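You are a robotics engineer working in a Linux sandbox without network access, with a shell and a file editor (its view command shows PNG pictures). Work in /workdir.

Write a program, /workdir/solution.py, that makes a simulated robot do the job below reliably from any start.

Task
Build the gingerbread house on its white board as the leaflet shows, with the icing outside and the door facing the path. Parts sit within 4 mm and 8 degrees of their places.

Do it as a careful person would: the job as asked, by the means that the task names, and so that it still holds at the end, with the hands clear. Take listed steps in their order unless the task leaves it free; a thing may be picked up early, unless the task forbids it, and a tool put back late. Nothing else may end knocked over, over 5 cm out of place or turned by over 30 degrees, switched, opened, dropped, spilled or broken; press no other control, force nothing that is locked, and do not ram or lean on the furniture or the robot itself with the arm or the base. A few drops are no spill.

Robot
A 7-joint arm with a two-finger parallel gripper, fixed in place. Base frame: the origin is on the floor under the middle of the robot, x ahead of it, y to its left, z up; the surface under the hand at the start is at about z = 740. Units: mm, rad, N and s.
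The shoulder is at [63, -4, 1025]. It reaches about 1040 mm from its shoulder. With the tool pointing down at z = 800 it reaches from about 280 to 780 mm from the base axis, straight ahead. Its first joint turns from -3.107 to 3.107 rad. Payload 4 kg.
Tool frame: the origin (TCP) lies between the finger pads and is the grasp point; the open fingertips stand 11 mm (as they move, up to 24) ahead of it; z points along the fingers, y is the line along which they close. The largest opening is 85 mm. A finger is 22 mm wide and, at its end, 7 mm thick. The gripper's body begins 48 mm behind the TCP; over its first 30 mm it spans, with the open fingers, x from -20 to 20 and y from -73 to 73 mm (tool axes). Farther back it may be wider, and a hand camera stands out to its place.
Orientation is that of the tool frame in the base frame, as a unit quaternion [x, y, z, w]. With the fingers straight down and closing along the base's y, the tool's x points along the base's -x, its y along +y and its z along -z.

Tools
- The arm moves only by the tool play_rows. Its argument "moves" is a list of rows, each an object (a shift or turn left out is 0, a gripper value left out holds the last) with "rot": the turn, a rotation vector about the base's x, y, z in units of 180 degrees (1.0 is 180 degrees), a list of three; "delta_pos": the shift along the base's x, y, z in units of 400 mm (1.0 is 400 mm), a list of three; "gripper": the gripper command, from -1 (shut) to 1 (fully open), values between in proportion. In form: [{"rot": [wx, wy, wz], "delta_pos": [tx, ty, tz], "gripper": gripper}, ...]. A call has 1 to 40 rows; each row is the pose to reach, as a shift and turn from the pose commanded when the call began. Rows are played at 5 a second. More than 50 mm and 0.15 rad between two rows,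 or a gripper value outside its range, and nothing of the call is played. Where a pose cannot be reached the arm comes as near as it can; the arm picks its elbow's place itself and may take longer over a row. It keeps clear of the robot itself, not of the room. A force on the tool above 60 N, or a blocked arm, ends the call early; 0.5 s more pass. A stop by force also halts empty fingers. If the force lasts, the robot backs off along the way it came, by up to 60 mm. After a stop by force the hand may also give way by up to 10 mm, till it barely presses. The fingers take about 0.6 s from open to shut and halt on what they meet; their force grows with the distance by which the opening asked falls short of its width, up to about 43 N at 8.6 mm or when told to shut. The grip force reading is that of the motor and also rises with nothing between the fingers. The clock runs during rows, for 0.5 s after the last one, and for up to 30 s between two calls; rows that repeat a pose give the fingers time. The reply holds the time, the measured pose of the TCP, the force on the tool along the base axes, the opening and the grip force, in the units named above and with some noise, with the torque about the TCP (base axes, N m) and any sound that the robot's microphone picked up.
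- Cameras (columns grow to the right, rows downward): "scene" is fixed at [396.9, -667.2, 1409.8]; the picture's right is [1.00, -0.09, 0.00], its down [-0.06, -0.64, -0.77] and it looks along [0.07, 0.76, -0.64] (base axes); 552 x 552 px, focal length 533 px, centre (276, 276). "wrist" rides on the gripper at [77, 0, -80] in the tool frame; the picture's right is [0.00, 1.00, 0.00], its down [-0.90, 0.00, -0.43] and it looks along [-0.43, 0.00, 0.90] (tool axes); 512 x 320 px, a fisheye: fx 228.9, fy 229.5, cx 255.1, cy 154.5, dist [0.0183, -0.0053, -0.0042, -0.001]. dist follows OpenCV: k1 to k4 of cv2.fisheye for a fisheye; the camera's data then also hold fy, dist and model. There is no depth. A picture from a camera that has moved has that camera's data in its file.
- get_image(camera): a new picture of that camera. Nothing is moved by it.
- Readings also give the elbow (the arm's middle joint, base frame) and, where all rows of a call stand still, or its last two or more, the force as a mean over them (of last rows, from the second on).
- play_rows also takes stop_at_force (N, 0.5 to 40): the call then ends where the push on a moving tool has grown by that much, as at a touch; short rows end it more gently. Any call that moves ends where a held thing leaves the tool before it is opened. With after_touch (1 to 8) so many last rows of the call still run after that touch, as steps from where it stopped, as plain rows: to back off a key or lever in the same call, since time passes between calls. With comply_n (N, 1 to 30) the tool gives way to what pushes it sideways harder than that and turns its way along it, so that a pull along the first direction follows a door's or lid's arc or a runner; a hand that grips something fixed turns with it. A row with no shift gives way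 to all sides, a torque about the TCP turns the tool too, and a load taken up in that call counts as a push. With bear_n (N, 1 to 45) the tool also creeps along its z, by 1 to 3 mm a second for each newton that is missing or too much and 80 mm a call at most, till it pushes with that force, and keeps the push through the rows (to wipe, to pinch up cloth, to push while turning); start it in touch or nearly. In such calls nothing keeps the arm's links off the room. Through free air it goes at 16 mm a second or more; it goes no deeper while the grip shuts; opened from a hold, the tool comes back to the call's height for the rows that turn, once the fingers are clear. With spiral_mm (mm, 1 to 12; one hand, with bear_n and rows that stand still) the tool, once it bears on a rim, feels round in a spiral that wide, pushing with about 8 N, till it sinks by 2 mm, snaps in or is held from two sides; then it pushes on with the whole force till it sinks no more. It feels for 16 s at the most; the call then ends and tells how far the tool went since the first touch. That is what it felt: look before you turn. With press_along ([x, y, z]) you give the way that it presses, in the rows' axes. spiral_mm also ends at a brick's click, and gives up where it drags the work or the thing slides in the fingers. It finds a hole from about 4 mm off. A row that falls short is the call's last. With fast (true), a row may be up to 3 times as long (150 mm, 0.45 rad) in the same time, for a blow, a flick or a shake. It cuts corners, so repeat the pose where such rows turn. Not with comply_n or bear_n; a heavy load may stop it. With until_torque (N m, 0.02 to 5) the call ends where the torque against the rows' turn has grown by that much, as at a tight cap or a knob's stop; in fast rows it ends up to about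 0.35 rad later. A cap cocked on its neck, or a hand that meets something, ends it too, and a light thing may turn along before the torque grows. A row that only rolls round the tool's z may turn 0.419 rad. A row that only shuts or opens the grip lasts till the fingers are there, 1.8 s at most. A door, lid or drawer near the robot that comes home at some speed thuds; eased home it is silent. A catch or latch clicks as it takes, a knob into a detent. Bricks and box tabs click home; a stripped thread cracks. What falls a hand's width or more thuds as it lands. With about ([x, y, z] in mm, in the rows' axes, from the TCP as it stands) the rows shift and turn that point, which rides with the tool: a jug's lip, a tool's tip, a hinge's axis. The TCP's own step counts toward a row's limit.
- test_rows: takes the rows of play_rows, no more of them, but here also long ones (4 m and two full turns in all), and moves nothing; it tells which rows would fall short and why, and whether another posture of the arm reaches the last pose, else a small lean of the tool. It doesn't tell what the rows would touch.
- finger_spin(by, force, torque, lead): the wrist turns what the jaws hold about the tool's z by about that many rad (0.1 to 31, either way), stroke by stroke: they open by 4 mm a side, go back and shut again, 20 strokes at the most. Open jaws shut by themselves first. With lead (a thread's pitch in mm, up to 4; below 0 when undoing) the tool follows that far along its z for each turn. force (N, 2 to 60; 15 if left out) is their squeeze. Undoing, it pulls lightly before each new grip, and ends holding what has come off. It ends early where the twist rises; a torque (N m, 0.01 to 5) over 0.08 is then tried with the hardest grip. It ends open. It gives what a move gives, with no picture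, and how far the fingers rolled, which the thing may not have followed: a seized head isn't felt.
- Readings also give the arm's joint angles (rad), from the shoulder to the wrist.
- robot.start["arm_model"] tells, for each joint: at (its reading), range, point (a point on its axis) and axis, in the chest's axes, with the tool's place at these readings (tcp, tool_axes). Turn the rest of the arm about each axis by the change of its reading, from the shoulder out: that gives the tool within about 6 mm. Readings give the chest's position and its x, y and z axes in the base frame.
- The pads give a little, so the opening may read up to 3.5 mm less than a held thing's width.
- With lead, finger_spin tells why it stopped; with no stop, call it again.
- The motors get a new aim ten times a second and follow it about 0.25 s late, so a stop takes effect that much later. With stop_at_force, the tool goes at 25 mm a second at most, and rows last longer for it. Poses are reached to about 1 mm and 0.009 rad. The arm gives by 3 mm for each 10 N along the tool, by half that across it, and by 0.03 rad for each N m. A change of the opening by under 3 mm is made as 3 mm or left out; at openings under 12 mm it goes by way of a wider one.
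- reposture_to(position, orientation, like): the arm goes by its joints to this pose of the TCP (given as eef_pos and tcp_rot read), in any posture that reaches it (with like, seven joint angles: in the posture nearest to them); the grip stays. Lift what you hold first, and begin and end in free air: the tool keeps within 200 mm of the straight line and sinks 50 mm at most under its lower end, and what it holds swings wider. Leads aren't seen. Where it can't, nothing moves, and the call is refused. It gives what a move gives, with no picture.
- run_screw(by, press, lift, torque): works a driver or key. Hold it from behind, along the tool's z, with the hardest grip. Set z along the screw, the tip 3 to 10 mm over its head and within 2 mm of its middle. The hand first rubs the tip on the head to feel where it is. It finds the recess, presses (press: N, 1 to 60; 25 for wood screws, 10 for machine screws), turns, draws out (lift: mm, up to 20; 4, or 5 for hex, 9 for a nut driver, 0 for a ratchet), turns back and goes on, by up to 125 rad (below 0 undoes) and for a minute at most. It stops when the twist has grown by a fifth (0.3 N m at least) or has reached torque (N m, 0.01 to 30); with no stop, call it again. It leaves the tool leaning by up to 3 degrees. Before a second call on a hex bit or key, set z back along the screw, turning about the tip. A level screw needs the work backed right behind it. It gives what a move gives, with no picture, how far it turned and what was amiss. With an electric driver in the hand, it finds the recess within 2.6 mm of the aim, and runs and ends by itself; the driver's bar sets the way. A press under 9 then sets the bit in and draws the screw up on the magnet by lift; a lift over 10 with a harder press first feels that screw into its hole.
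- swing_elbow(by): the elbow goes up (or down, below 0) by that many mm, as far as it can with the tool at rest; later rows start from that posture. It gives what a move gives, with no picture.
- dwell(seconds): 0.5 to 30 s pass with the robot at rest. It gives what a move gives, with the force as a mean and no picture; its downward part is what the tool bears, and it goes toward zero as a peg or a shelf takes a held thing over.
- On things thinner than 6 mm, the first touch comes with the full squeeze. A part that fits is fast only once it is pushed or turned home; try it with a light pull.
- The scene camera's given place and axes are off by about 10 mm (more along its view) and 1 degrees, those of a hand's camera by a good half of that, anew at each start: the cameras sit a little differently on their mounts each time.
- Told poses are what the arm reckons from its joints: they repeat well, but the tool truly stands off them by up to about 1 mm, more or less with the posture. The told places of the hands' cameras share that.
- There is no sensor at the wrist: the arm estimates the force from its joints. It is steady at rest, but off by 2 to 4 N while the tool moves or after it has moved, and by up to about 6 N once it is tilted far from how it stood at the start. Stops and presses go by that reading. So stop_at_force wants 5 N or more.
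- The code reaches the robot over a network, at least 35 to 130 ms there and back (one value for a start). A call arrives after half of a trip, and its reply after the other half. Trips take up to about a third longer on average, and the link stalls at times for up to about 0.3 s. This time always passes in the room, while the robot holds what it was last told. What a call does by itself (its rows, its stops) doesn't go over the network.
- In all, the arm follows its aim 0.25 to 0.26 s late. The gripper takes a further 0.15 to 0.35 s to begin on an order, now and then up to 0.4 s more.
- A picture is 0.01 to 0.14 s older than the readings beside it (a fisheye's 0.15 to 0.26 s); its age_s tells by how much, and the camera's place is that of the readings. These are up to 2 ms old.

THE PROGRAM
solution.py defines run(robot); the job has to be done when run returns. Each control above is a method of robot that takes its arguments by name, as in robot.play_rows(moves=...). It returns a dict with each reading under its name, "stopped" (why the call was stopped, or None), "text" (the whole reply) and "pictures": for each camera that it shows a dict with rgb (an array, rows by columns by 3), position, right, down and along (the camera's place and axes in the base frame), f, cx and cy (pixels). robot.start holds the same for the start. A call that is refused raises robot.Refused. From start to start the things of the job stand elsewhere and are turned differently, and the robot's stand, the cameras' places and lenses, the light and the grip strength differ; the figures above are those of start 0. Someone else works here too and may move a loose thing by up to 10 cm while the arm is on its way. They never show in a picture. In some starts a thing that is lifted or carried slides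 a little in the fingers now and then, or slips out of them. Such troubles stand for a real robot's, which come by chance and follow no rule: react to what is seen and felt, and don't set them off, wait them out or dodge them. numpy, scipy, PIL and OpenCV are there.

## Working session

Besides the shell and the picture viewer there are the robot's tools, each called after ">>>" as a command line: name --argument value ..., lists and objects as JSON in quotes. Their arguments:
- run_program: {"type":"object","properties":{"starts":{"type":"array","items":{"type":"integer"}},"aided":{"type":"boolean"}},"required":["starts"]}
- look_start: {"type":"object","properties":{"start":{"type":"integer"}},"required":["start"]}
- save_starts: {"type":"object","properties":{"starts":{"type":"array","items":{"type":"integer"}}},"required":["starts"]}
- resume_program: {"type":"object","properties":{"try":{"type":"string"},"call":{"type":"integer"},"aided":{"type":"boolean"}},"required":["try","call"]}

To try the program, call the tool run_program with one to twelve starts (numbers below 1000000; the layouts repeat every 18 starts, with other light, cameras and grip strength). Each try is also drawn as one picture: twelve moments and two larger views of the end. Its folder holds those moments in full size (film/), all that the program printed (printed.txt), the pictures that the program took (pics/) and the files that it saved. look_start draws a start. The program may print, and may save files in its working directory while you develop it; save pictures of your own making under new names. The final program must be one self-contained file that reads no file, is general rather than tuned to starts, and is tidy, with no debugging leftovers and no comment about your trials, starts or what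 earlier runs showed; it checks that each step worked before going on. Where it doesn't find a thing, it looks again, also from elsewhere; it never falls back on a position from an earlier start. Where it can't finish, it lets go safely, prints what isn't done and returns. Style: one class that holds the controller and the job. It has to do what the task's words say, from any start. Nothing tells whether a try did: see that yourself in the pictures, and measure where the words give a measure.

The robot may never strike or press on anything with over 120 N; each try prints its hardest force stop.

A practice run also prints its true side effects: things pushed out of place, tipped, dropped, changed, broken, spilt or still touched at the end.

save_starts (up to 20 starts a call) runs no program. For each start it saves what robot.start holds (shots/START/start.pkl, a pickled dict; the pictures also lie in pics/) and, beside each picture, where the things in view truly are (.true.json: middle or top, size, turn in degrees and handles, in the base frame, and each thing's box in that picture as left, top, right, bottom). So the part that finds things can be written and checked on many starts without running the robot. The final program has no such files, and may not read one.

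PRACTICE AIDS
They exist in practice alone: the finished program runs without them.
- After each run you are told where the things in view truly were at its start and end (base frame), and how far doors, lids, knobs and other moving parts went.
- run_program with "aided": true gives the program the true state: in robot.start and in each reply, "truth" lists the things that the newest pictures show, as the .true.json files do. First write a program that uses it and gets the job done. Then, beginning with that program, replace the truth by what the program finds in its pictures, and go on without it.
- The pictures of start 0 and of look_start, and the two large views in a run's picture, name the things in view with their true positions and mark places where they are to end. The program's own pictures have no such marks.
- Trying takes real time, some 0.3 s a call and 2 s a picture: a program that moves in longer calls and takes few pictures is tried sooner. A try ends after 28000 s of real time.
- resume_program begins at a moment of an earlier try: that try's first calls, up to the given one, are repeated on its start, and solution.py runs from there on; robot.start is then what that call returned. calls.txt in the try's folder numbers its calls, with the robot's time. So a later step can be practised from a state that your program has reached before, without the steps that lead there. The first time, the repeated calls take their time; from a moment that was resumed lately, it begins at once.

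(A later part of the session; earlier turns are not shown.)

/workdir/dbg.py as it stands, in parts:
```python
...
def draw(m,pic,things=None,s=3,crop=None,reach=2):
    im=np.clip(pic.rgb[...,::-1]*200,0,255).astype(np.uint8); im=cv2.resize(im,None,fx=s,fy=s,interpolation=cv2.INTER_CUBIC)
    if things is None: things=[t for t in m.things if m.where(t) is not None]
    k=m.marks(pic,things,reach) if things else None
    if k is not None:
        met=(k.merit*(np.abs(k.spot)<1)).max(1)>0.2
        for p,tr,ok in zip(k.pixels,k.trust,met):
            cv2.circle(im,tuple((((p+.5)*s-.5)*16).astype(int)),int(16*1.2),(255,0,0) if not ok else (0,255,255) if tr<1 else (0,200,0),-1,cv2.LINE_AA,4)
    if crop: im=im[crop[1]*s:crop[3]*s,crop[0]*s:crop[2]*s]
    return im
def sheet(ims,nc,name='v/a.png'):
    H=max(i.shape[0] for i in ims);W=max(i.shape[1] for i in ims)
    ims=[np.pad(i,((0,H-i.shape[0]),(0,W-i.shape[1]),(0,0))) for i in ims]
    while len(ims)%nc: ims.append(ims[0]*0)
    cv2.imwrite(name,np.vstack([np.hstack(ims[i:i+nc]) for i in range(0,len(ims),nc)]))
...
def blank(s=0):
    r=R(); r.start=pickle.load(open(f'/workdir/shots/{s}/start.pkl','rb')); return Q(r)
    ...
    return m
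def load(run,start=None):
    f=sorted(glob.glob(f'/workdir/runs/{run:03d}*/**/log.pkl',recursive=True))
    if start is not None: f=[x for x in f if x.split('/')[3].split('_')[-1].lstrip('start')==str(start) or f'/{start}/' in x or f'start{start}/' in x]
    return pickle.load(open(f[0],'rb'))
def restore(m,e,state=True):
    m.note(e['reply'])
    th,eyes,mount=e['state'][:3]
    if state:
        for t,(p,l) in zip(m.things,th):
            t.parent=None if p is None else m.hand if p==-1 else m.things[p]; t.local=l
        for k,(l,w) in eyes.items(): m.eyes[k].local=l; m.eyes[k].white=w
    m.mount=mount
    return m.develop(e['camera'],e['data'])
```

View /workdir/runs/011_start1/film.png

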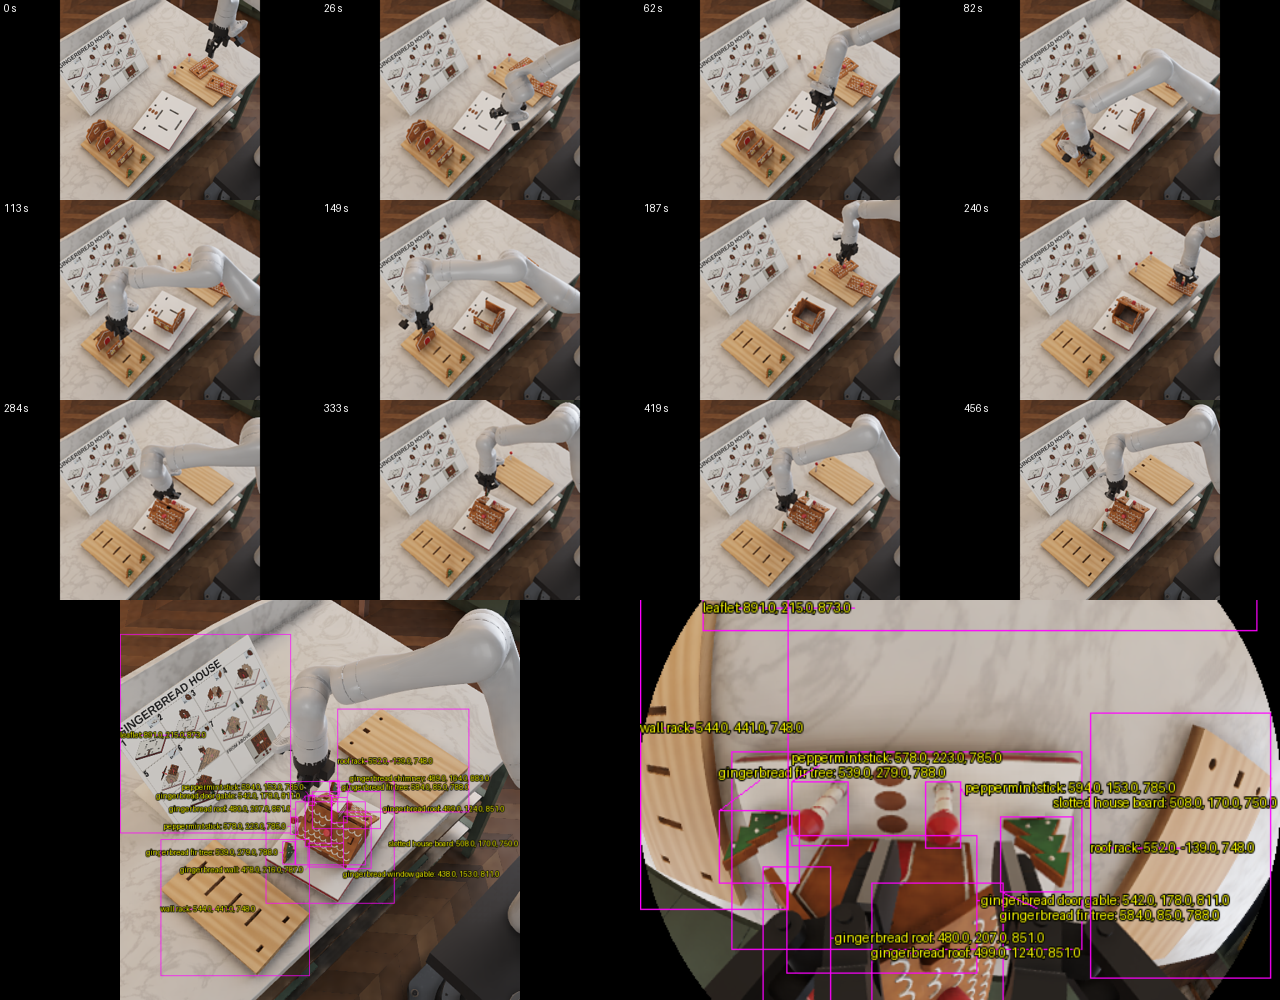

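```bash
cd /workdir; cut -c1-150 runs/011_start0/dev.txt | sed -n '1,40p'; echo ...; grep -n "plan roof" runs/011_start0/dev.txt; awk '/plan roof/{f=1} f' runs/011_start0/dev.txt | cut -c1-330 | head -50
```

```text
#0 c2 t=3 find wrist real=3 q=[ 0.5 -0.1 -0.1  1.9  0.2  1.2  2.2]
   search board 1.00 0.74 [527.21 147.99 763.47  -0.04   0.1   55.39]
   search leaflet 0.71 0.70 [747.43 173.84 744.12  -0.09  -0.03 -79.22]
#1 c4 t=8 calibrate wrist real=8 q=[ 0.7  0.2 -0.2  2.   0.4  0.9  1.8]
     TRUTH board [532.0, 155.0, 750.0] 55.0 0 mine-true [-4.8 -7.   0.1]
   calibrate wrist [1.   0.94] [ 0.48 -2.11  3.25 -0.16 -0.44  0.84] [529.53 145.31 760.     0.    -0.    54.41]
#2 c7 t=18 calibrate wrist real=14 q=[ 0.5  0.9  0.4  1.  -0.3  1.6  0.1]
     TRUTH board [532.0, 155.0, 750.0] 55.0 0 mine-true [-2.5 -9.7  0.1]
   calibrate wrist [1.   0.94 0.99] [ 8.27 -2.02  3.38 -0.13 -0.29  0.86] [531.7  153.94 760.     0.    -0.    54.48]
#3 c9 t=27 calibrate wrist real=20 q=[ 0.5  0.4  0.9  2.1 -0.7  0.9 -1.3]
   calibrate wrist [1.   0.92 0.98 0.94] [ 3.25 -3.53  3.29 -0.29  0.57  0.28] [531.84 155.69 760.     0.     0.    55.35]
#4 c11 t=33 survey wrist real=24 q=[-0.6  0.7  1.   0.9 -0.8  1.8 -1.1]
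   search roof 0.91 0.89 [ 426.29 -260.1   756.82   -0.37   -0.03 -137.83]
   search roof 0.88 0.92 [ 564.6  -137.32  756.47   -0.28   -0.01  -76.86]
   search tray 0.94 0.82 [ 524.63 -147.18  757.47    0.03   -0.01  -77.11]
   search chimney 0.92 0.95 [750.31 -94.8  739.64   0.01   0.    88.99]
#5 c13 t=41 survey wrist real=32 q=[ 0.4  0.8  0.7  0.8 -0.7  1.8 -1.2]
     TRUTH chimney [749.0, -99.0, 767.0] -90.0 0 mine-true [1.3 4.2 0.1]
   search rack 0.87 0.73 [481.54 436.96 757.56  -0.18  -0.07 -85.77]
   survey [0.88 0.94 0.91 0.78 0.9  0.86 0.94] [ 4.86 -2.27  2.66 -0.17  0.29  0.29]
   plan window gable 8.95 [  2.08   0.   101.82 180.   -10.   180.  ]
#6 c17 t=60 reach wrist real=47 q=[ 0.7  1.   0.3  0.7 -0.4  1.4  1.1]
   track rack 0.79 0.77 [ 0.72  1.22  0.36  0.29 -0.05 -0.13]
   part window gable [0.88] [ -0.17 120.37  -0.05   0.23  -0.03   0.12]
#7 c19 t=63 reach wrist real=49 q=[ 0.7  1.   0.3  0.8 -0.4  1.3  1.2]
   track rack 0.73 0.79 [ 0.22  0.24 -0.04  0.15  0.12  0.03]
   gripped window gable 6.60 42.40 [ 0.26 -0.01  0.23  0.2  -0.02  0.18]
#8 c21 t=66 take wrist real=53 q=[ 0.7  1.   0.3  0.8 -0.4  1.3  1.2]
     TRUTH window gable [603.0, 446.0, 807.0] -86.0 0 mine-true [-1.  -0.   0.6]
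   hold window gable 6.60 0.77 0.78 [-0.38  1.34 -0.72  0.13  0.6   0.17] 3.11
#9 c23 t=67 take wrist real=56 q=[ 0.7  1.   0.3  0.7 -0.4  1.3  1.1]
     TRUTH window gable [604.0, 445.0, 834.0] -86.0 0 mine-true [0.2 0.9 0.7]
   hold window gable 6.60 0.93 0.87 [ 0.68 -0.09 -0.21 -0.03 -0.28  0.15] 2.83
#10 c25 t=71 put wrist real=60 q=[ 0.7  0.4  0.5  1.9 -0.4  0.8  1. ]
     TRUTH window gable [474.0, 196.0, 847.0] -125.0 1 mine-true [ 0.1  0.1 -0.2]
   hold window gable 6.60 0.91 0.91 [ 0.15 -0.14 -0.42 -0.01  0.08  0.12] 2.90
   track board 1.00 0.81 [ 0.14  0.19  0.05 -0.24  0.05 -0.02]
#11 c28 t=74 put wrist real=64 q=[ 0.7  0.5  0.5  1.9 -0.5  0.7  1. ]
     TRUTH window gable [473.0, 197.0, 827.0] -125.0 1 mine-true [-0.7 -0.  -1.1]
   hold window gable 6.60 0.97 0.88 [ 0.03 -0.01 -0.07 -0.04  0.    0.01] 2.92
...
126:   plan roof 7.24 [  0.    0.   33.5 180.    0.   90. ]
   plan roof 7.24 [  0.    0.   33.5 180.    0.   90. ]
#34 c94 t=194 reach wrist real=185 q=[-0.1  0.8  0.9  1.8 -0.7  0.9  0.4]
   track roof 0.89 0.86 [ 0.58 -0.81 -0.33  0.8   0.   -0.09]
#35 c96 t=196 reach wrist real=188 q=[-0.1  0.8  0.8  1.9 -0.8  0.8  0.5]
   track roof 0.84 0.86 [ 0.2  -0.42 -0.11 -0.09 -0.05  0.02]
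   gripped roof 17.60 42.50 [ 0.06  1.16 -0.47  0.1   0.13  0.08]
#36 c98 t=199 take wrist real=191 q=[-0.1  0.8  0.8  1.9 -0.8  0.8  0.5]
     TRUTH roof [425.0, -262.0, 768.0] -138.0 0 mine-true [0.1 2.7 0.3]
   hold roof 17.60 0.84 0.87 [ 1.01  0.52  0.56 -0.16  0.34 -0.11] 4.58
#37 c100 t=200 take wrist real=194 q=[-0.1  0.8  0.9  1.8 -0.7  0.9  0.5]
     TRUTH roof [425.0, -262.0, 796.0] -138.0 0 mine-true [-0.6  1.3  0.6]
   hold roof 17.60 0.88 0.80 [-0.05  0.2   0.26  0.21 -0.16  0.02] 4.92
#38 c102 t=208 put wrist real=202 q=[-0.1  0.4  0.1  2.3 -1.3  0.7  2.3]
     TRUTH roof [481.0, 113.0, 882.0] -35.0 39 mine-true [-0.   0.7  0.8]
   hold roof 17.60 0.83 0.80 [-0.05  0.26  0.56  0.14 -0.18 -0.04] 5.47
   track board 0.83 0.52 [-0.44  0.16 -0.88 -0.5  -0.71 -0.09]
#39 c105 t=212 put wrist real=207 q=[-0.1  0.4  0.1  2.3 -1.5  0.7  2.5]
     TRUTH roof [487.0, 123.0, 863.0] -35.0 39 mine-true [-0.2  0.4  1.5]
   hold roof 17.60 0.80 0.90 [-0.03 -0.01  0.01 -0.02 -0.08  0.02] 5.48
   track board 0.82 0.49 [-0.22  0.   -0.17 -0.1  -0.22  0.13]
   entry roof [-0.11  0.44 15.79  0.01 -0.08 -0.03]
   short clock: 215.9 | eef_pos: [482.7, 116.0, 872.4] | tcp_rot: [0.831, 0.439, 0.301, -0.161] | force: [-0.5, -0.8, -2.0] | ft_torque: [-0.01, -0.29, -0.11] | finger_gap: 17.9 | gripper_force: 42.6 | joint angles: [-0.106, 0.473, 0.065, 2.269, -1.494, 0.653, 2.489] | elbow: [250.1, -26.0, 1399.1] | joints allow a turn about th
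   seated roof [ 1.28 -0.34  6.63 -0.12  0.5   0.13] [-0.5 -0.8 -2. ]
#40 c108 t=216 put wrist real=214 q=[-0.1  0.5  0.1  2.3 -1.5  0.7  2.5]
     TRUTH roof [491.0, 128.0, 856.0] -32.0 40 mine-true [-0.5 -0.4  1. ]
#41 c111 t=219 put wrist real=219 q=[-0.1  0.4  0.1  2.3 -1.4  0.7  2.4]
     TRUTH roof [479.0, 112.0, 880.0] -32.0 40 mine-true [-0.7  0.   0.4]
   hold roof 17.90 0.84 0.78 [-0.8   0.33  0.73  0.92  4.06 -0.42] 5.73
   track board 0.81 0.50 [-0.53 -0.36 -0.26  0.13 -0.21  0.05]
#42 c114 t=222 put wrist real=223 q=[-0.1  0.4  0.1  2.3 -1.6  0.6  2.6]
     TRUTH roof [487.0, 123.0, 863.0] -35.0 39 mine-true [-0.4  0.   1.4]
   hold roof 17.90 0.82 0.89 [-0.04 -0.02 -0.06 -0.01 -0.1   0.02] 5.67
   track board 0.82 0.48 [ 0.29  0.07  0.45  0.05 -0.07 -0.07]
   entry roof [-0.75  0.56 15.41 -0.27 -0.11  0.08]
   short clock: 226.0 | eef_pos: [480.1, 115.2, 873.8] | tcp_rot: [0.836, 0.432, 0.314, -0.129] | force: [-0.9, -0.7, -1.8] | ft_torque: [0.25, -0.33, -0.11] | finger_gap: 18.3 | gripper_force: 42.8 | joint angles: [-0.079, 0.442, 0.058, 2.33, -1.658, 0.592, 2.625] | elbow: [239.0, -20.0, 1404.8] | joints allow a turn about the 
   seated roof [ 0.44 -0.49  9.35  0.1   0.29  0.32] [-0.9 -0.7 -1.8]
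#43 c117 t=226 put wrist real=229 q=[-0.1  0.4  0.1  2.3 -1.7  0.6  2.6]
     TRUTH roof [490.0, 126.0, 858.0] -33.0 40 mine-true [-1.1 -0.5  1.1]
#44 c120 t=230 put wrist real=235 q=[-0.1  0.4  0.1  2.3 -1.5  0.6  2.5]
     TRUTH roof [480.0, 112.0, 879.0] -35.0 40 mine-true [-1.   0.2  0.6]
   hold roof 17.90 0.82 0.80 [-0.03  0.14  0.05  0.28  0.22 -0.28] 5.67
   track board 0.80 0.51 [ 0.04  0.13 -0.44  0.05 -0.01  0.11]
#45 c123 t=233 put wrist real=239 q=[-0.1  0.4  0.1  2.3 -1.7  0.6  2.6]
     TRUTH roof [487.0, 123.0, 862.0] -35.0 39 mine-true [-0.2 -0.1  1.8]
   hold roof 17.90 0.81 0.90 [ 0.01 -0.02 -0.03 -0.01 -0.08  0.02] 5.62
   track board 0.82 0.47 [-0.01 -0.12  0.48 -0.02  0.08 -0.1 ]
   entry roof [-0.42  0.01 15.03 -0.2  -0.56  0.3 ]
   short clock: 235.9 | eef_pos: [479.8, 114.4, 874.5] | tcp_rot: [0.837, 0.431, 0.31, -0.131] | force: [-1.5, -0.9, -0.7] | ft_torque: [0.11, -0.31, -0.05] | finger_gap: 17.9 | gripper_force: 42.8 | joint angles: [-0.082, 0.438, 0.056, 2.321, -1.625, 0.59, 2.588] | elbow: [237.9, -20.1, 1406.0] | joints allow a turn about the t
   seated roof [ 0.42 -0.88 10.44  0.14  0.75 -0.22] [-1.5 -0.9 -0.7]
#46 c126 t=236 put wrist real=246 q=[-0.1  0.4  0.1  2.3 -1.6  0.6  2.6]
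```

```bash
cd /workdir && awk '/plan roof/{f=1} f' runs/011_start1/dev.txt | grep -v "^   track" | sed -e 's/short clock.*force: \(\[[^]]*\]\) | ft_torque: \(\[[^]]*\]\).*/SHORT \1 \2/' -e 's/wrist real=[0-9]*//' | cut -c1-130; grep -m1 "short" runs/011_start0/dev.txt
```

```text
   plan roof 1.57 [ -0.   -0.   33.5 180.    0.  -90. ]
#34 c92 t=187 reach  q=[-0.5  0.8 -0.3  1.4  0.2  1.   0.1]
#35 c94 t=190 reach  q=[-0.5  0.9 -0.3  1.4  0.2  0.9  0.1]
   gripped roof 17.80 35.40 [ 0.86 -1.35 -0.34  0.05  0.14 -0.07]
#36 c96 t=192 take  q=[-0.5  0.9 -0.3  1.4  0.2  0.9  0.1]
     TRUTH roof [582.0, -201.0, 768.0] 96.0 0 mine-true [-0.9 -2.  -1. ]
     TRUTH stick [678.0, -80.0, 781.0] -82.0 8 mine-true [-9.5 19.4 -0.2]
     TRUTH roof [440.0, -178.0, 768.0] -169.0 0 mine-true [-0.8  9.6 -0.7]
     TRUTH stick [680.0, -198.0, 781.0] -91.0 4 mine-true [-5.2 17.6 -1. ]
     TRUTH tray [552.0, -139.0, 748.0] -89.0 0 mine-true [-5.2 12.2 -0.6]
   hold roof 17.80 0.23 0.79 [ 0.19  0.42  0.73 -0.2   1.23  5.23] 3.33
#37 c98 t=194 take  q=[-0.5  0.8 -0.3  1.4  0.2  0.9  0.1]
     TRUTH roof [584.0, -200.0, 795.0] 96.0 0 mine-true [-1.8 -0.7  0.2]
     TRUTH stick [678.0, -196.0, 781.0] -91.0 0 mine-true [-3.2 15.6 -1. ]
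   hold roof 17.80 0.90 0.79 [-0.5  -0.39 -0.45  0.53 -1.37  5.67] 3.69
#38 c100 t=201 put  q=[-0.4  0.7 -0.2  1.6 -0.5  1.2 -1.1]
     TRUTH roof [504.0, 102.0, 881.0] 14.0 40 mine-true [-1.9  0.6  0. ]
   hold roof 17.80 0.82 0.74 [-0.12 -0.17  0.16 -0.06  0.88  0.51] 2.95
#39 c103 t=204 put  q=[-0.3  0.7 -0.2  1.7 -0.6  1.1 -1.1]
     TRUTH roof [501.0, 114.0, 864.0] 12.0 40 mine-true [-1.4  0.  -0.2]
   hold roof 17.80 0.82 0.81 [ 0.06  0.13 -0.21  0.07 -0.03  0.03] 2.84
   entry roof [-0.68 -0.81 16.58  0.06 -0.15 -0.01]
   seated roof [ 0.29  0.07  0.51  0.03  0.23 -0.27] [ 0.9 -0.6  1.4]
#40 c108 t=212 install  q=[-0.4  0.7 -0.2  1.6 -0.5  1.1 -1.1]
   verify roof [0.71] 0.84 [-0.04 -0.12  0.13 -0.16  0.17 -0.08]
   plan roof 2.38 [ -0.   -0.   33.5 180.    0.  -90. ]
#41 c111 t=227 reach  q=[-1.   0.7 -0.8  1.9  0.7  0.8  1.6]
#42 c113 t=230 find  q=[-1.  -0.1 -1.1  2.1  0.2  1.   1.9]
   search roof 0.95 0.91 [ 439.27 -179.01  754.02   -0.63   -0.06 -169.3 ]
   plan roof 2.30 [ -0.   -0.   33.5 180.    0.  -90. ]
#43 c115 t=235 reach  q=[-1.   0.7 -0.8  1.9  0.7  0.8  1.6]
#44 c117 t=237 reach  q=[-0.9  0.8 -0.7  1.9  0.8  0.8  1.5]
   gripped roof 18.10 34.70 [ 0.65 -0.89  0.45  0.22 -0.25 -0.36]
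#45 c119 t=240 take  q=[-0.9  0.8 -0.7  1.9  0.8  0.8  1.5]
     TRUTH roof [440.0, -178.0, 768.0] -169.0 0 mine-true [ 0.1 -1.6 -0.5]
   hold roof 18.10 0.85 0.81 [-0.05 -0.45 -0.05  0.33 -0.02  0.3 ] 3.96
#46 c121 t=242 take  q=[-1.   0.7 -0.8  1.9  0.7  0.8  1.6]
     TRUTH roof [440.0, -178.0, 796.0] -169.0 0 mine-true [ 0.5 -0.9 -0.3]
   hold roof 18.10 0.81 0.76 [ 0.03  0.23 -0.31  0.14 -0.3  -0.14] 3.44
#47 c123 t=248 put  q=[ 0.6  0.9 -0.5  1.3  0.8  1.6  0.5]
     TRUTH roof [472.0, 231.0, 880.0] -167.0 40 mine-true [ 0.8 -1.9 -0.2]
   hold roof 18.10 0.76 0.84 [ 0.   -0.13  0.2   0.07  0.1   0.01] 3.70
#48 c126 t=251 put  q=[ 0.6  0.9 -0.5  1.4  0.8  1.6  0.5]
     TRUTH roof [478.0, 216.0, 864.0] -166.0 40 mine-true [ 0.7 -2.6  0. ]
   hold roof 18.10 0.78 0.84 [ 0.07  0.11  0.03  0.44 -0.33 -0.15] 3.25
   entry roof [-0.46  0.94 16.05  0.37 -0.11 -0.23]
   seated roof [-0.32 -0.24  0.94 -0.18  0.16  0.23] [0.  3.  2.9]
#49 c131 t=260 install  q=[ 0.6  0.9 -0.5  1.4  0.8  1.6  0.5]
   verify roof [0.83] 0.91 [-0.01 -0.18  0.2  -0.15 -0.43  0.08]
   plan chimney 15.86 [  4.79   0.    61.16 180.   -20.   180.  ]
#50 c134 t=272 reach  q=[-0.1  1.1 -0.1  0.8  0.4  1.  -0.9]
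#51 c136 t=274 reach  q=[-0.1  1.1 -0.1  0.8  0.4  1.  -0.9]
   gripped chimney 18.10 35.30 [ 1.52 -1.66 -1.86  0.25 -0.24  0.04]
#52 c138 t=277 take  q=[-0.1  1.1 -0.1  0.8  0.4  1.  -0.9]
     TRUTH chimney [815.0, -86.0, 768.0] -42.0 0 mine-true [-1.6 -0.9 -5.6]
   hold chimney 18.10 0.67 0.90 [-0.31  0.06 -0.86 -0.41  0.78  1.43] 4.41
#53 c140 t=278 take  q=[-0.1  1.1 -0.1  0.8  0.4  1.  -0.9]
     TRUTH chimney [815.0, -86.0, 796.0] -42.0 0 mine-true [-1.5 -1.  -6.3]
   hold chimney 18.10 0.63 0.87 [ 0.08  0.04 -0.64 -0.    0.11 -0.05] 5.09
#54 c142 t=284 put  q=[ 0.6  0.5 -0.   1.5  0.3  1.3 -2. ]
     TRUTH chimney [491.0, 163.0, 937.0] -77.0 2 mine-true [-1.7  0.1 -7.1]
   hold chimney 18.10 0.72 0.78 [-0.25 -0.03  2.57 -0.03 -0.37  0.82] 5.38
#55 c145 t=287 put  q=[ 0.6  0.5 -0.   1.6  0.3  1.2 -2.1]
     TRUTH chimney [488.0, 162.0, 913.0] -78.0 1 mine-true [-1.  -0.2 -3.9]
   hold chimney 18.10 0.78 0.80 [-0.06  0.03 -0.33  0.25  0.03 -0.75] 5.63
   entry chimney [-0.46  1.24 27.68  0.05  0.23 -0.79]
   seated chimney [ 0.64 -0.49  0.22 -0.22 -0.27 -0.19] [0.6 2.1 1.1]
#56 c150 t=296 install  q=[ 0.6  0.5 -0.   1.6  0.3  1.2 -2.1]
   verify chimney [0.96] 0.93 [-0.01  0.09 -0.78  0.   -0.47 -0.36]
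   plan tree 3.53 [ -0.   0.  58. 180.   0. 180.]
#57 c154 t=312 reach  q=[ 0.4  0.9 -0.8  1.4  0.7  1.1  0.4]
   part tree [0.85] [  41.92 -119.97   -0.01    0.06   -0.02   -0.04]
#58 c156 t=315 reach  q=[ 0.4  0.9 -0.8  1.5  0.7  1.   0.3]
   gripped tree 6.70 34.80 [ 0.05 -0.55  1.77 -0.25  0.06 -0.57]
#59 c158 t=317 take  q=[ 0.4  0.9 -0.8  1.5  0.7  1.   0.3]
     TRUTH tree [429.0, 387.0, 784.0] -83.0 0 mine-true [ 1.1 -2.1  0.8]
   hold tree 6.70 0.88 0.71 [-0.62  0.37  0.22 -0.17  0.39 -0.06] 3.36
#60 c160 t=319 take  q=[ 0.4  0.9 -0.8  1.5  0.7  1.1  0.4]
     TRUTH tree [430.0, 388.0, 813.0] -83.0 0 mine-true [ 0.4 -1.8  0.4]
   hold tree 6.70 0.95 0.72 [ 0.45  0.01 -0.79 -0.07 -1.04  0.03] 3.35
#61 c163 t=333 put  q=[ 0.1  0.7 -0.1  1.5  0.1  0.9 -1.6]
     TRUTH tree [582.0, 84.0, 822.0] 104.0 1 mine-true [-1.6 -0.8 -0.4]
   hold tree 6.70 0.89 0.67 [-0.61  0.07  0.02 -0.03  0.5   0.01] 3.32
#62 c166 t=336 put  q=[ 0.1  0.7 -0.1  1.5  0.1  0.9 -1.6]
     TRUTH tree [583.0, 84.0, 803.0] 103.0 1 mine-true [-1.3 -0.9 -0.2]
   hold tree 6.70 0.89 0.67 [ 0.57  0.04 -0.04 -0.02 -0.41  0.01] 3.30
   entry tree [ 0.28  0.51 14.9  -0.13 -0.57 -0.33]
   seated tree [ 0.84 -0.64  0.81 -0.13 -0.26 -0.16] [1.  2.1 1.1]
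#63 c171 t=344 install  q=[ 0.1  0.7 -0.1  1.5  0.1  1.  -1.6]
   verify tree [0.82] 0.64 [ 0.58  0.2   0.1  -0.05  0.15  0.05]
   plan tree 3.95 [ -0.   0.  58. 180.   0. 180.]
#64 c174 t=358 reach  q=[ 0.6  1.  -0.8  1.2  0.7  1.2  0.4]
   part tree [0.81] [ -42.07 -119.83   -0.      0.24   -0.     -0.07]
#65 c176 t=361 reach  q=[ 0.6  1.  -0.8  1.2  0.7  1.2  0.3]
   gripped tree 6.70 34.30 [ 1.18 -0.95 -0.37  0.28  0.06 -0.12]
#66 c178 t=363 take  q=[ 0.6  1.  -0.8  1.2  0.7  1.2  0.3]
     TRUTH tree [420.0, 471.0, 784.0] -84.0 0 mine-true [ 1.  -2.4  0.4]
   hold tree 6.70 0.62 0.71 [-0.31  0.55 -0.35 -0.34 -0.45 -0.11] 3.22
#67 c180 t=365 take  q=[ 0.6  1.  -0.8  1.2  0.7  1.2  0.3]
     TRUTH tree [421.0, 471.0, 812.0] -84.0 0 mine-true [ 1.  -1.9  0.4]
   hold tree 6.70 0.95 0.72 [-0.12 -0.07  0.12 -0.03 -0.01  0.04] 3.25
#68 c183 t=378 put  q=[ 0.5  0.8 -0.1  1.4  0.1  1.  -1.9]
     TRUTH tree [540.0, 277.0, 823.0] 103.0 0 mine-true [-1.7 -1.4 -0.6]
   hold tree 6.70 0.81 0.76 [-0.03 -0.03  0.13 -0.02  0.01  0.02] 3.26
#69 c186 t=381 put  q=[ 0.5  0.8 -0.1  1.4  0.1  1.  -2. ]
     TRUTH tree [538.0, 278.0, 801.0] 103.0 1 mine-true [-1.6 -1.2 -0. ]
   hold tree 6.70 0.60 0.73 [ 0.07  0.08 -0.06 -0.07  0.05 -0.01] 3.23
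   entry tree [-0.8   1.32 13.44  0.03  0.3  -0.39]
   seated tree [ 0.47 -0.42  1.47  0.24  0.03 -0.31] [-0.3  0.5  4.4]
#70 c191 t=388 install  q=[ 0.5  0.7 -0.1  1.4  0.1  1.  -1.9]
   verify tree [0.85] 0.78 [ 0.26  0.28  0.03  0.09  0.03 -0.09]
   plan stick 0.01 [  0.    0.   76.5 180.    0.   60. ]
#71 c194 t=397 reach  q=[-0.4  1.  -0.3  0.9  0.3  1.3 -0.3]
#72 c196 t=400 find  q=[-0.4  0.7 -0.3  1.   0.2  1.4 -0.3]
   search tray 0.61 0.81 [ 552.65 -139.15  757.23    0.42    0.22  -88.74]
   plan stick 0.00 [  0.    0.   76.5 180.    0.   60. ]
#73 c198 t=404 reach  q=[-0.4  1.  -0.3  0.9  0.3  1.3 -0.3]
     TRUTH stick [678.0, -80.0, 781.0] -82.0 8 mine-true [-1.9  3.5  2.3]
   part stick [0.98] [ 59.91 124.99  -9.95  -0.19   0.1   -0.  ]
#74 c200 t=406 reach  q=[-0.4  1.  -0.3  0.9  0.3  1.2 -0.3]
     TRUTH stick [678.0, -80.0, 781.0] -82.0 8 mine-true [-3.1  1.9  1.8]
   gripped stick 15.90 9.60 [ 0.04 -0.77 -0.45 -0.09 -0.22 -0.27]
#75 c202 t=409 take  q=[-0.4  1.  -0.3  0.9  0.3  1.2 -0.3]
     TRUTH stick [678.0, -197.0, 781.0] -91.0 1 mine-true [-0.5 -1.5  1. ]
   hold stick 15.90 0.90 0.89 [-0.61  0.01 -0.07  0.1   0.81 -0.  ] 2.21
#76 c204 t=410 take  q=[-0.4  1.  -0.3  0.9  0.3  1.3 -0.3]
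     TRUTH stick [678.0, -196.0, 809.0] -91.0 1 mine-true [-0.5 -1.6  1. ]
   hold stick 15.90 0.93 0.90 [ 0.3   0.69 -0.05  0.68 -0.26  0.  ] 2.64
#77 c206 t=416 put  q=[ 0.2  0.8 -0.4  1.3  0.4  1.1 -0.4]
     TRUTH stick [575.0, 223.0, 819.0] -50.0 1 mine-true [ 0.8 -1.3  1. ]
   hold stick 15.90 0.58 0.88 [ 0.06 -1.06  0.16 -1.08 -0.1   0.  ] 2.38
#78 c209 t=419 put  q=[ 0.2  0.8 -0.4  1.4  0.4  1.  -0.5]
     TRUTH stick [578.0, 223.0, 798.0] -50.0 1 mine-true [-0.  -1.6  1.1]
   hold stick 15.90 0.51 0.91 [-1.32  1.81 -0.03  1.74  1.4  -0.01] 2.42
   entry stick [-0.13  1.88 15.35  2.52  1.27 -0.49]
   seated stick [-0.06  0.98  2.37  0.27  0.15 -0.13] [0.2 0.3 3.6]
#79 c214 t=427 install  q=[ 0.2  0.8 -0.4  1.3  0.4  1.1 -0.4]
   verify stick [0.45] 0.91 [-0.67  0.36 -0.    0.78  1.08  0.  ]
   plan stick 0.30 [  0.    0.   76.5 180.    0.   90. ]
#80 c216 t=432 reach  q=[-0.3  0.9 -0.4  1.1  0.4  1.2 -0. ]
   part stick [0.39] [-60.61 124.97  -9.99  -0.04   4.09   0.01]
#81 c218 t=433 reach  q=[-0.4  1.  -0.4  1.   0.3  1.2 -0. ]
   part stick [0.79] [-61.72 124.88  -9.87  -0.23   6.62   0.  ]
#82 c220 t=436 reach  q=[-0.4  1.  -0.4  1.   0.3  1.2  0. ]
   gripped stick 15.90 9.30 [ 0.82 -1.63  1.09 -0.31 -0.16 -0.02]
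#83 c222 t=438 take  q=[-0.4  1.  -0.4  1.   0.3  1.2  0. ]
     TRUTH stick [678.0, -80.0, 781.0] -82.0 8 mine-true [-1.3 -1.4 -1. ]
   hold stick 15.90 0.90 0.85 [ 0.35  0.14  0.26 -0.69 -0.    0.  ] 1.58
#84 c224 t=440 take  q=[-0.4  1.  -0.4  1.   0.3  1.2  0. ]
     TRUTH stick [677.0, -81.0, 810.0] -82.0 8 mine-true [-0.1 -1.2 -1.4]
   hold stick 15.90 0.92 0.90 [ 0.01 -0.54  0.3  -0.74  0.01  0.  ] 1.66
#85 c226 t=444 put  q=[ 0.   0.8 -0.4  1.4  0.4  1.  -0.3]
     TRUTH stick [594.0, 154.0, 820.0] -69.0 2 mine-true [ 0.4 -1.7 -0.2]
   hold stick 15.90 0.56 0.90 [-0.18 -1.72  0.37 -1.79  0.1   0.  ] 1.24
#86 c229 t=447 put  q=[ 0.   0.8 -0.4  1.4  0.4  0.9 -0.3]
     TRUTH stick [595.0, 152.0, 799.0] -68.0 0 mine-true [-0.3 -2.4 -0.6]
   hold stick 15.90 0.59 0.92 [-0.85  0.83  0.27  0.49  0.83 -0.  ] 1.14
   entry stick [ 0.14  0.62 14.16  0.57  0.75  0.05]
   seated stick [-0.66  0.58  0.55  0.17 -0.01  0.11] [-0.5  0.3  3. ]
#87 c234 t=455 install  q=[ 0.   0.8 -0.4  1.4  0.4  1.  -0.3]
   verify stick [0.46] 0.94 [-0.35  0.04  0.05  0.16  0.04 -0.  ]
#88 c235 t=455 run scene real=473 q=[ 0.   0.8 -0.4  1.4  0.4  1.  -0.3]
   short clock: 215.9 | eef_pos: [482.7, 116.0, 872.4] | tcp_rot: [0.831, 0.439, 0.301, -0.161] | force: [-0.5, -0.8, -2.0] | ft_torque: [-0.01, -0.29, -0.11] | finger_gap: 17.9 | gripper_force: 42.6 | joint angles: [-0.106, 0.473, 0.065, 2.269, -1.494, 0.653, 2.489] | elbow: [250.1, -26.0, 1399.1] | joints allow a turn about the tool's z of: [5.411, -0.524] | chest position: [0.0, -0.2, 1024.7] | chest axes: [[1.0, 0.0, 0.0], [0.0, 1.0, 0.0001], [0.0, -0.0001, 1.0]] | stopped in row 11: the force on the tool changed by as much as was asked; the commanded pose now lies on the row's line, as far along as the tool got [ 0.3  -1.48  6.65 -0.5   0.12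  0.13]
```

```bash
cd /workdir && sed -i 's#^def load(run,start=None):#def load(run,start=None):\n    return pickle.load(open(glob.glob(f"/workdir/runs/{run:03d}_start{start if start is not None else chr(42)}/log.pkl")[0],"rb"))\ndef load0(run,start=None):#' dbg.py && python - <<'EOF'
import re
s=open('/workdir/dbg.py').read()
i=s.index('def load0'); j=s.index('def restore'); s=s[:i]+s[j:]
s=s.replace("    m.mount=mount\n","    m.mount=mount\n    if state and len(e['state'])>3: m.pinch.local,m.opening=e['state'][3:5]\n")
s+='''def show(run,start,idx,nc=2,s=2,over=True,crop=None):
    L=load(run,start); m=blank(0); ims=[]
    for i in idx:
        p=restore(m,L[i]); ims.append(draw(m,p,None if over else [],s=s,crop=crop)); cv2.putText(ims[-1],str(i),(5,25),0,.8,(0,255,255),2)
    sheet(ims,nc)
if __name__=='__main__':
    a=sys.argv; idx=[int(x) for x in a[3].split(',')]
    show(int(a[1]),int(a[2]),idx,nc=2 if len(idx)<=4 else 3,s=2 if len(idx)<=4 else 1.25,over=len(a)<5)
'''
s=s.replace("im[crop[1]*s:crop[3]*s,crop[0]*s:crop[2]*s]","im[int(crop[1]*s):int(crop[3]*s),int(crop[0]*s):int(crop[2]*s)]")
open('/workdir/dbg.py','w').write(s)
EOF
python dbg.py 11 1 35,36,51,55
cat > solution.py <<'EOF'
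import pickle,numpy as np
def run(robot):
    def show(o):
        print('  ',[(t['name'][-6:],t['centre'],t['yaw'],t['tilt']) for t in o['truth'] if 'roof' in t['name'] or 'stick' in t['name']])
    show(robot.get_image(camera='scene'))
    for w in (24,21,18,15,12,9):
        r=robot.play_rows(moves=[{"gripper":2*w/85-1}]*3)
        print(w,r['finger_gap'],r['gripper_force'],r['force'],r['eef_pos'])
        show(robot.get_image(camera='scene'))
EOF
```

```text
(no output)
```

View /workdir/v/a.png

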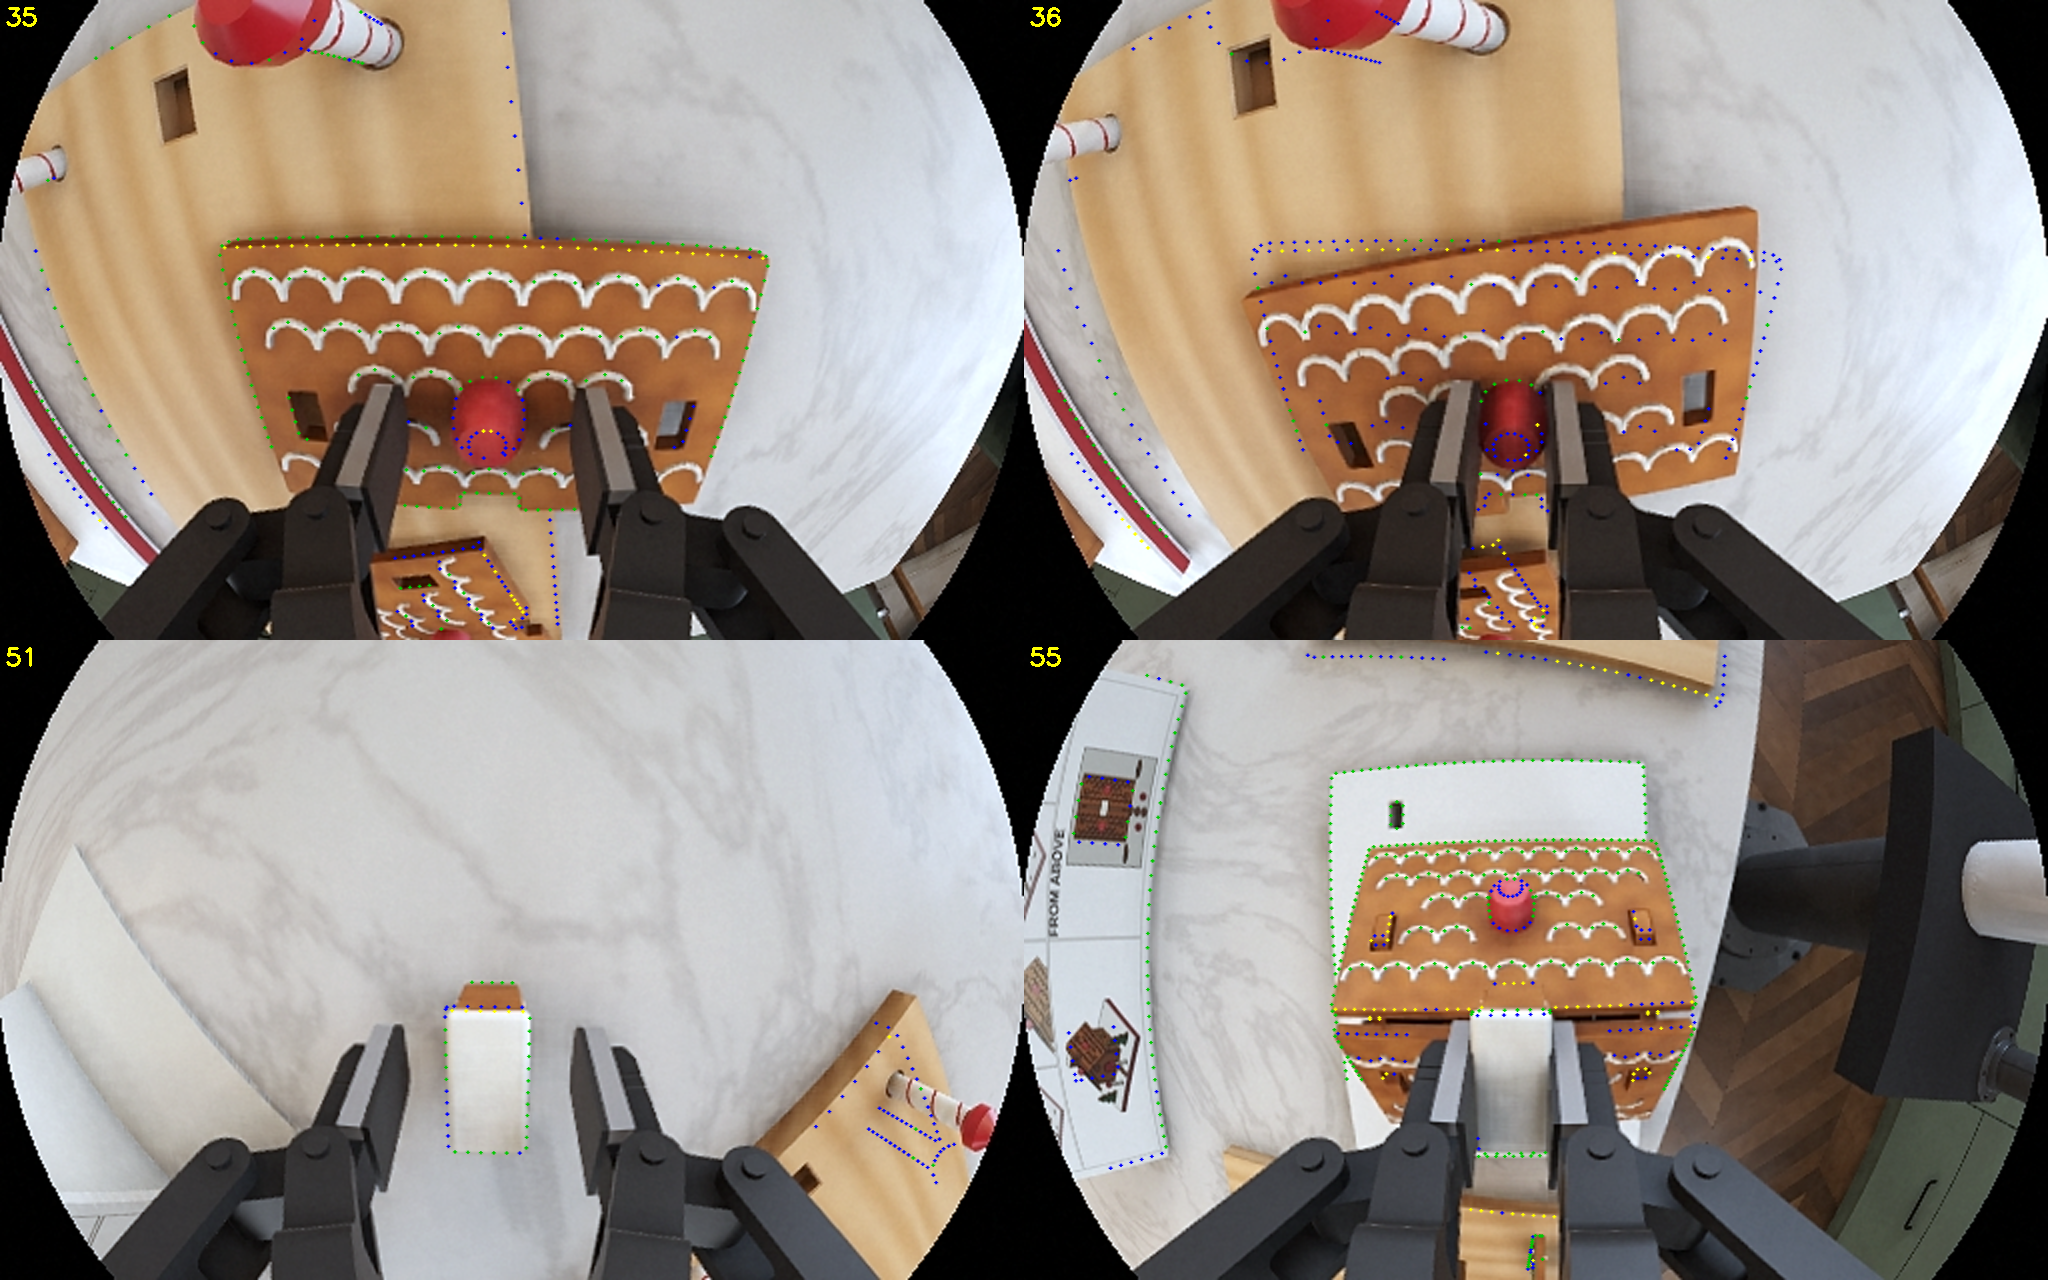

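>>> resume_program --try "011_start1" --call 94 --aided true

```text
start 1: the program ran to its end; ended at 199 s after 13 calls; force stops 0; side effects: wj roof0 is still touched; picture: runs/012_start1/film.png
truly, at the start (base frame, mm): slotted house board middle [508.0, 170.0, 750.0], turned 103.0 degrees; gingerbread window gable middle [663.0, 454.0, 807.0], turned -84.0 degrees; gingerbread door gable middle [603.0, 448.0, 807.0], turned -84.0 degrees; gingerbread wall middle [544.0, 441.0, 783.0], turned -84.0 degrees; gingerbread roof middle [584.0, -200.0, 768.0], turned 86.0 degrees; gingerbread fir tree middle [420.0, 471.0, 784.0], turned -84.0 degrees; peppermint stick middle [669.0, -60.0, 781.0], turned -87.0 degrees; gingerbread wall middle [484.0, 435.0, 783.0], turned -84.0 degrees; gingerbread roof middle [439.0, -169.0, 768.0], turned -165.0 degrees; gingerbread fir tree middle [429.0, 387.0, 784.0], turned -84.0 degrees; peppermint stick middle [675.0, -180.0, 781.0], turned -87.0 degrees; gingerbread chimney middle [815.0, -86.0, 767.0], turned -42.0 degrees; roof rack middle [547.0, -127.0, 748.0], turned -87.0 degrees
truly, at the end (base frame, mm): slotted house board middle [508.0, 170.0, 750.0], turned 103.0 degrees; gingerbread window gable middle [439.0, 154.0, 811.0], turned -77.0 degrees; gingerbread door gable middle [542.0, 178.0, 811.0], turned 103.0 degrees; gingerbread wall middle [502.0, 115.0, 787.0], turned 13.0 degrees; gingerbread roof middle [583.0, -200.0, 768.0], turned 97.0 degrees; gingerbread fir tree middle [420.0, 471.0, 784.0], turned -84.0 degrees; peppermint stick middle [677.0, -80.0, 781.0], turned -83.0 degrees; gingerbread wall middle [479.0, 216.0, 787.0], turned -167.0 degrees; gingerbread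 roof middle [441.0, -179.0, 768.0], turned -169.0 degrees; gingerbread fir tree middle [429.0, 387.0, 784.0], turned -84.0 degrees; peppermint stick middle [677.0, -188.0, 784.0], turned -89.0 degrees; gingerbread chimney middle [815.0, -86.0, 767.0], turned -42.0 degrees; roof rack middle [552.0, -139.0, 748.0], turned -89.0 degrees
   [('d roof', [584.0, -200.0, 768.0], 86.0, 0), (' stick', [669.0, -60.0, 781.0], -87.0, 0), ('d roof', [439.0, -169.0, 768.0], -165.0, 0), (' stick', [675.0, -180.0, 781.0], -87.0, 0), ('f rack', [547.0, -127.0, 748.0], -87.0, 0)]
24 24.1 0.0 [-0.1, 1.0, 0.6] [582.7, -200.4, 788.9]
   [('d roof', [584.0, -200.0, 768.0], 86.0, 0), (' stick', [669.0, -60.0, 781.0], -87.0, 0), ('d roof', [439.0, -169.0, 768.0], -165.0, 0), (' stick', [675.0, -180.0, 781.0], -87.0, 0), ('f rack', [547.0, -127.0, 748.0], -87.0, 0)]
21 20.7 0.1 [-0.2, 1.1, 0.5] [582.7, -200.4, 788.9]
   [('d roof', [584.0, -200.0, 768.0], 86.0, 0), (' stick', [669.0, -60.0, 781.0], -87.0, 0), ('d roof', [439.0, -169.0, 768.0], -165.0, 0), (' stick', [675.0, -180.0, 781.0], -87.0, 0), ('f rack', [547.0, -127.0, 748.0], -87.0, 0)]
18 18.9 1.5 [0.0, 0.9, 0.9] [582.7, -200.3, 788.9]
   [('d roof', [584.0, -200.0, 768.0], 86.0, 0), (' stick', [669.0, -60.0, 781.0], -87.0, 0), ('d roof', [439.0, -169.0, 768.0], -165.0, 0), (' stick', [675.0, -180.0, 781.0], -87.0, 0), ('f rack', [547.0, -127.0, 748.0], -87.0, 0)]
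15 18.1 13.5 [0.0, 1.5, 1.0] [582.7, -200.2, 788.9]
   [('d roof', [583.0, -200.0, 768.0], 97.0, 0), (' stick', [677.0, -80.0, 781.0], -83.0, 8), ('d roof', [441.0, -179.0, 768.0], -169.0, 0), (' stick', [677.0, -188.0, 784.0], -90.0, 14), ('f rack', [552.0, -139.0, 748.0], -89.0, 0)]
12 17.8 27.2 [-0.2, 1.5, 0.8] [582.7, -200.2, 788.9]
   [('d roof', [583.0, -200.0, 768.0], 97.0, 0), (' stick', [677.0, -80.0, 781.0], -83.0, 8), ('d roof', [441.0, -179.0, 768.0], -169.0, 0), (' stick', [677.0, -188.0, 784.0], -89.0, 14), ('f rack', [552.0, -139.0, 748.0], -89.0, 0)]
9 17.8 27.4 [0.0, 1.4, 1.0] [582.7, -200.2, 788.9]
   [('d roof', [583.0, -200.0, 768.0], 97.0, 0), (' stick', [677.0, -80.0, 781.0], -83.0, 8), ('d roof', [441.0, -179.0, 768.0], -169.0, 0), (' stick', [677.0, -188.0, 784.0], -89.0, 14), ('f rack', [552.0, -139.0, 748.0], -89.0, 0)]
```

```bash
cd /workdir && cat > solution.py <<'EOF'
import pickle,json,numpy as np
def run(robot):
    steps=json.load(open('/workdir/exp.json'))
    def show(o):
        print('  ',[(t['name'][-5:],t['centre'],t['yaw'],t['tilt']) for t in o['truth'] if 'roof' in t['name'] or 'stick' in t['name']])
    for w,dz,yaw,look in steps:
        n=max(3,int(abs(yaw)/7)+2)
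        r=robot.play_rows(moves=[{"gripper":2*w/85-1,"delta_pos":[0,0,dz/400*min(1,(k+1)/(n-1))],"rot":[0,0,yaw/180*min(1,(k+1)/(n-1))]} for k in range(n)])
        print(w,dz,yaw,r['finger_gap'],r['gripper_force'],r['force'])
        if look: show(robot.get_image(camera='scene'))
EOF
echo '[[44,0,-11.25,0],[13,0,0,1],[13,15,0,1],[13,-15,0,0],[44,0,0,1],[44,0,90,0],[13,0,0,1],[44,0,0,1]]' > exp.json
```

```text
(no output)
```

>>> resume_program --try "011_start1" --call 94 --aided true

```text
start 1: the program ran to its end; ended at 205 s after 13 calls; force stops 0; side effects: none; picture: runs/013_start1/film.png
truly, at the start (base frame, mm): slotted house board middle [508.0, 170.0, 750.0], turned 103.0 degrees; gingerbread window gable middle [663.0, 454.0, 807.0], turned -84.0 degrees; gingerbread door gable middle [603.0, 448.0, 807.0], turned -84.0 degrees; gingerbread wall middle [544.0, 441.0, 783.0], turned -84.0 degrees; gingerbread roof middle [584.0, -200.0, 768.0], turned 86.0 degrees; gingerbread fir tree middle [420.0, 471.0, 784.0], turned -84.0 degrees; peppermint stick middle [669.0, -60.0, 781.0], turned -87.0 degrees; gingerbread wall middle [484.0, 435.0, 783.0], turned -84.0 degrees; gingerbread roof middle [439.0, -169.0, 768.0], turned -165.0 degrees; gingerbread fir tree middle [429.0, 387.0, 784.0], turned -84.0 degrees; peppermint stick middle [675.0, -180.0, 781.0], turned -87.0 degrees; gingerbread chimney middle [815.0, -86.0, 767.0], turned -42.0 degrees; roof rack middle [547.0, -127.0, 748.0], turned -87.0 degrees
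truly, at the end (base frame, mm): slotted house board middle [508.0, 170.0, 750.0], turned 103.0 degrees; gingerbread window gable middle [439.0, 154.0, 811.0], turned -77.0 degrees; gingerbread door gable middle [542.0, 178.0, 811.0], turned 103.0 degrees; gingerbread wall middle [502.0, 115.0, 787.0], turned 13.0 degrees; gingerbread roof middle [584.0, -200.0, 768.0], turned 86.0 degrees; gingerbread fir tree middle [420.0, 471.0, 784.0], turned -84.0 degrees; peppermint stick middle [669.0, -60.0, 781.0], turned -87.0 degrees; gingerbread wall middle [479.0, 216.0, 787.0], turned -167.0 degrees; gingerbread roof middle [439.0, -169.0, 768.0], turned -165.0 degrees; gingerbread fir tree middle [429.0, 387.0, 784.0], turned -84.0 degrees; peppermint stick middle [675.0, -180.0, 781.0], turned -87.0 degrees; gingerbread chimney middle [815.0, -86.0, 767.0], turned -42.0 degrees; roof rack middle [547.0, -127.0, 748.0], turned -87.0 degrees
44 0 -11.25 44.0 0.2 [0.5, -0.8, -1.2]
13 0 0 18.1 18.9 [0.6, -0.3, -0.9]
   [(' roof', [584.0, -200.0, 768.0], 86.0, 0), ('stick', [669.0, -60.0, 781.0], -87.0, 0), (' roof', [439.0, -169.0, 768.0], -165.0, 0), ('stick', [675.0, -180.0, 781.0], -87.0, 0), (' rack', [547.0, -127.0, 748.0], -87.0, 0)]
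13 15 0 18.1 19.7 [1.2, -0.2, -1.4]
   [(' roof', [583.0, -200.0, 783.0], 86.0, 0), ('stick', [669.0, -60.0, 781.0], -87.0, 0), (' roof', [439.0, -169.0, 768.0], -165.0, 0), ('stick', [675.0, -180.0, 781.0], -87.0, 0), (' rack', [547.0, -127.0, 748.0], -87.0, 0)]
13 -15 0 18.1 19.4 [1.6, 0.8, 1.8]
44 0 0 44.0 0.1 [1.3, 0.8, 2.1]
   [(' roof', [584.0, -200.0, 768.0], 86.0, 0), ('stick', [669.0, -60.0, 781.0], -87.0, 0), (' roof', [439.0, -169.0, 768.0], -165.0, 0), ('stick', [675.0, -180.0, 781.0], -87.0, 0), (' rack', [547.0, -127.0, 748.0], -87.0, 0)]
44 0 90 44.0 0.1 [0.3, 1.4, -1.1]
13 0 0 18.1 19.3 [-0.4, 0.3, -0.6]
   [(' roof', [584.0, -200.0, 768.0], 86.0, 0), ('stick', [669.0, -60.0, 781.0], -87.0, 0), (' roof', [439.0, -169.0, 768.0], -165.0, 0), ('stick', [675.0, -180.0, 781.0], -87.0, 0), (' rack', [547.0, -127.0, 748.0], -87.0, 0)]
44 0 0 44.0 0.0 [-0.2, 0.5, -0.5]
   [(' roof', [584.0, -200.0, 768.0], 86.0, 0), ('stick', [669.0, -60.0, 781.0], -87.0, 0), (' roof', [439.0, -169.0, 768.0], -165.0, 0), ('stick', [675.0, -180.0, 781.0], -87.0, 0), (' rack', [547.0, -127.0, 748.0], -87.0, 0)]
```

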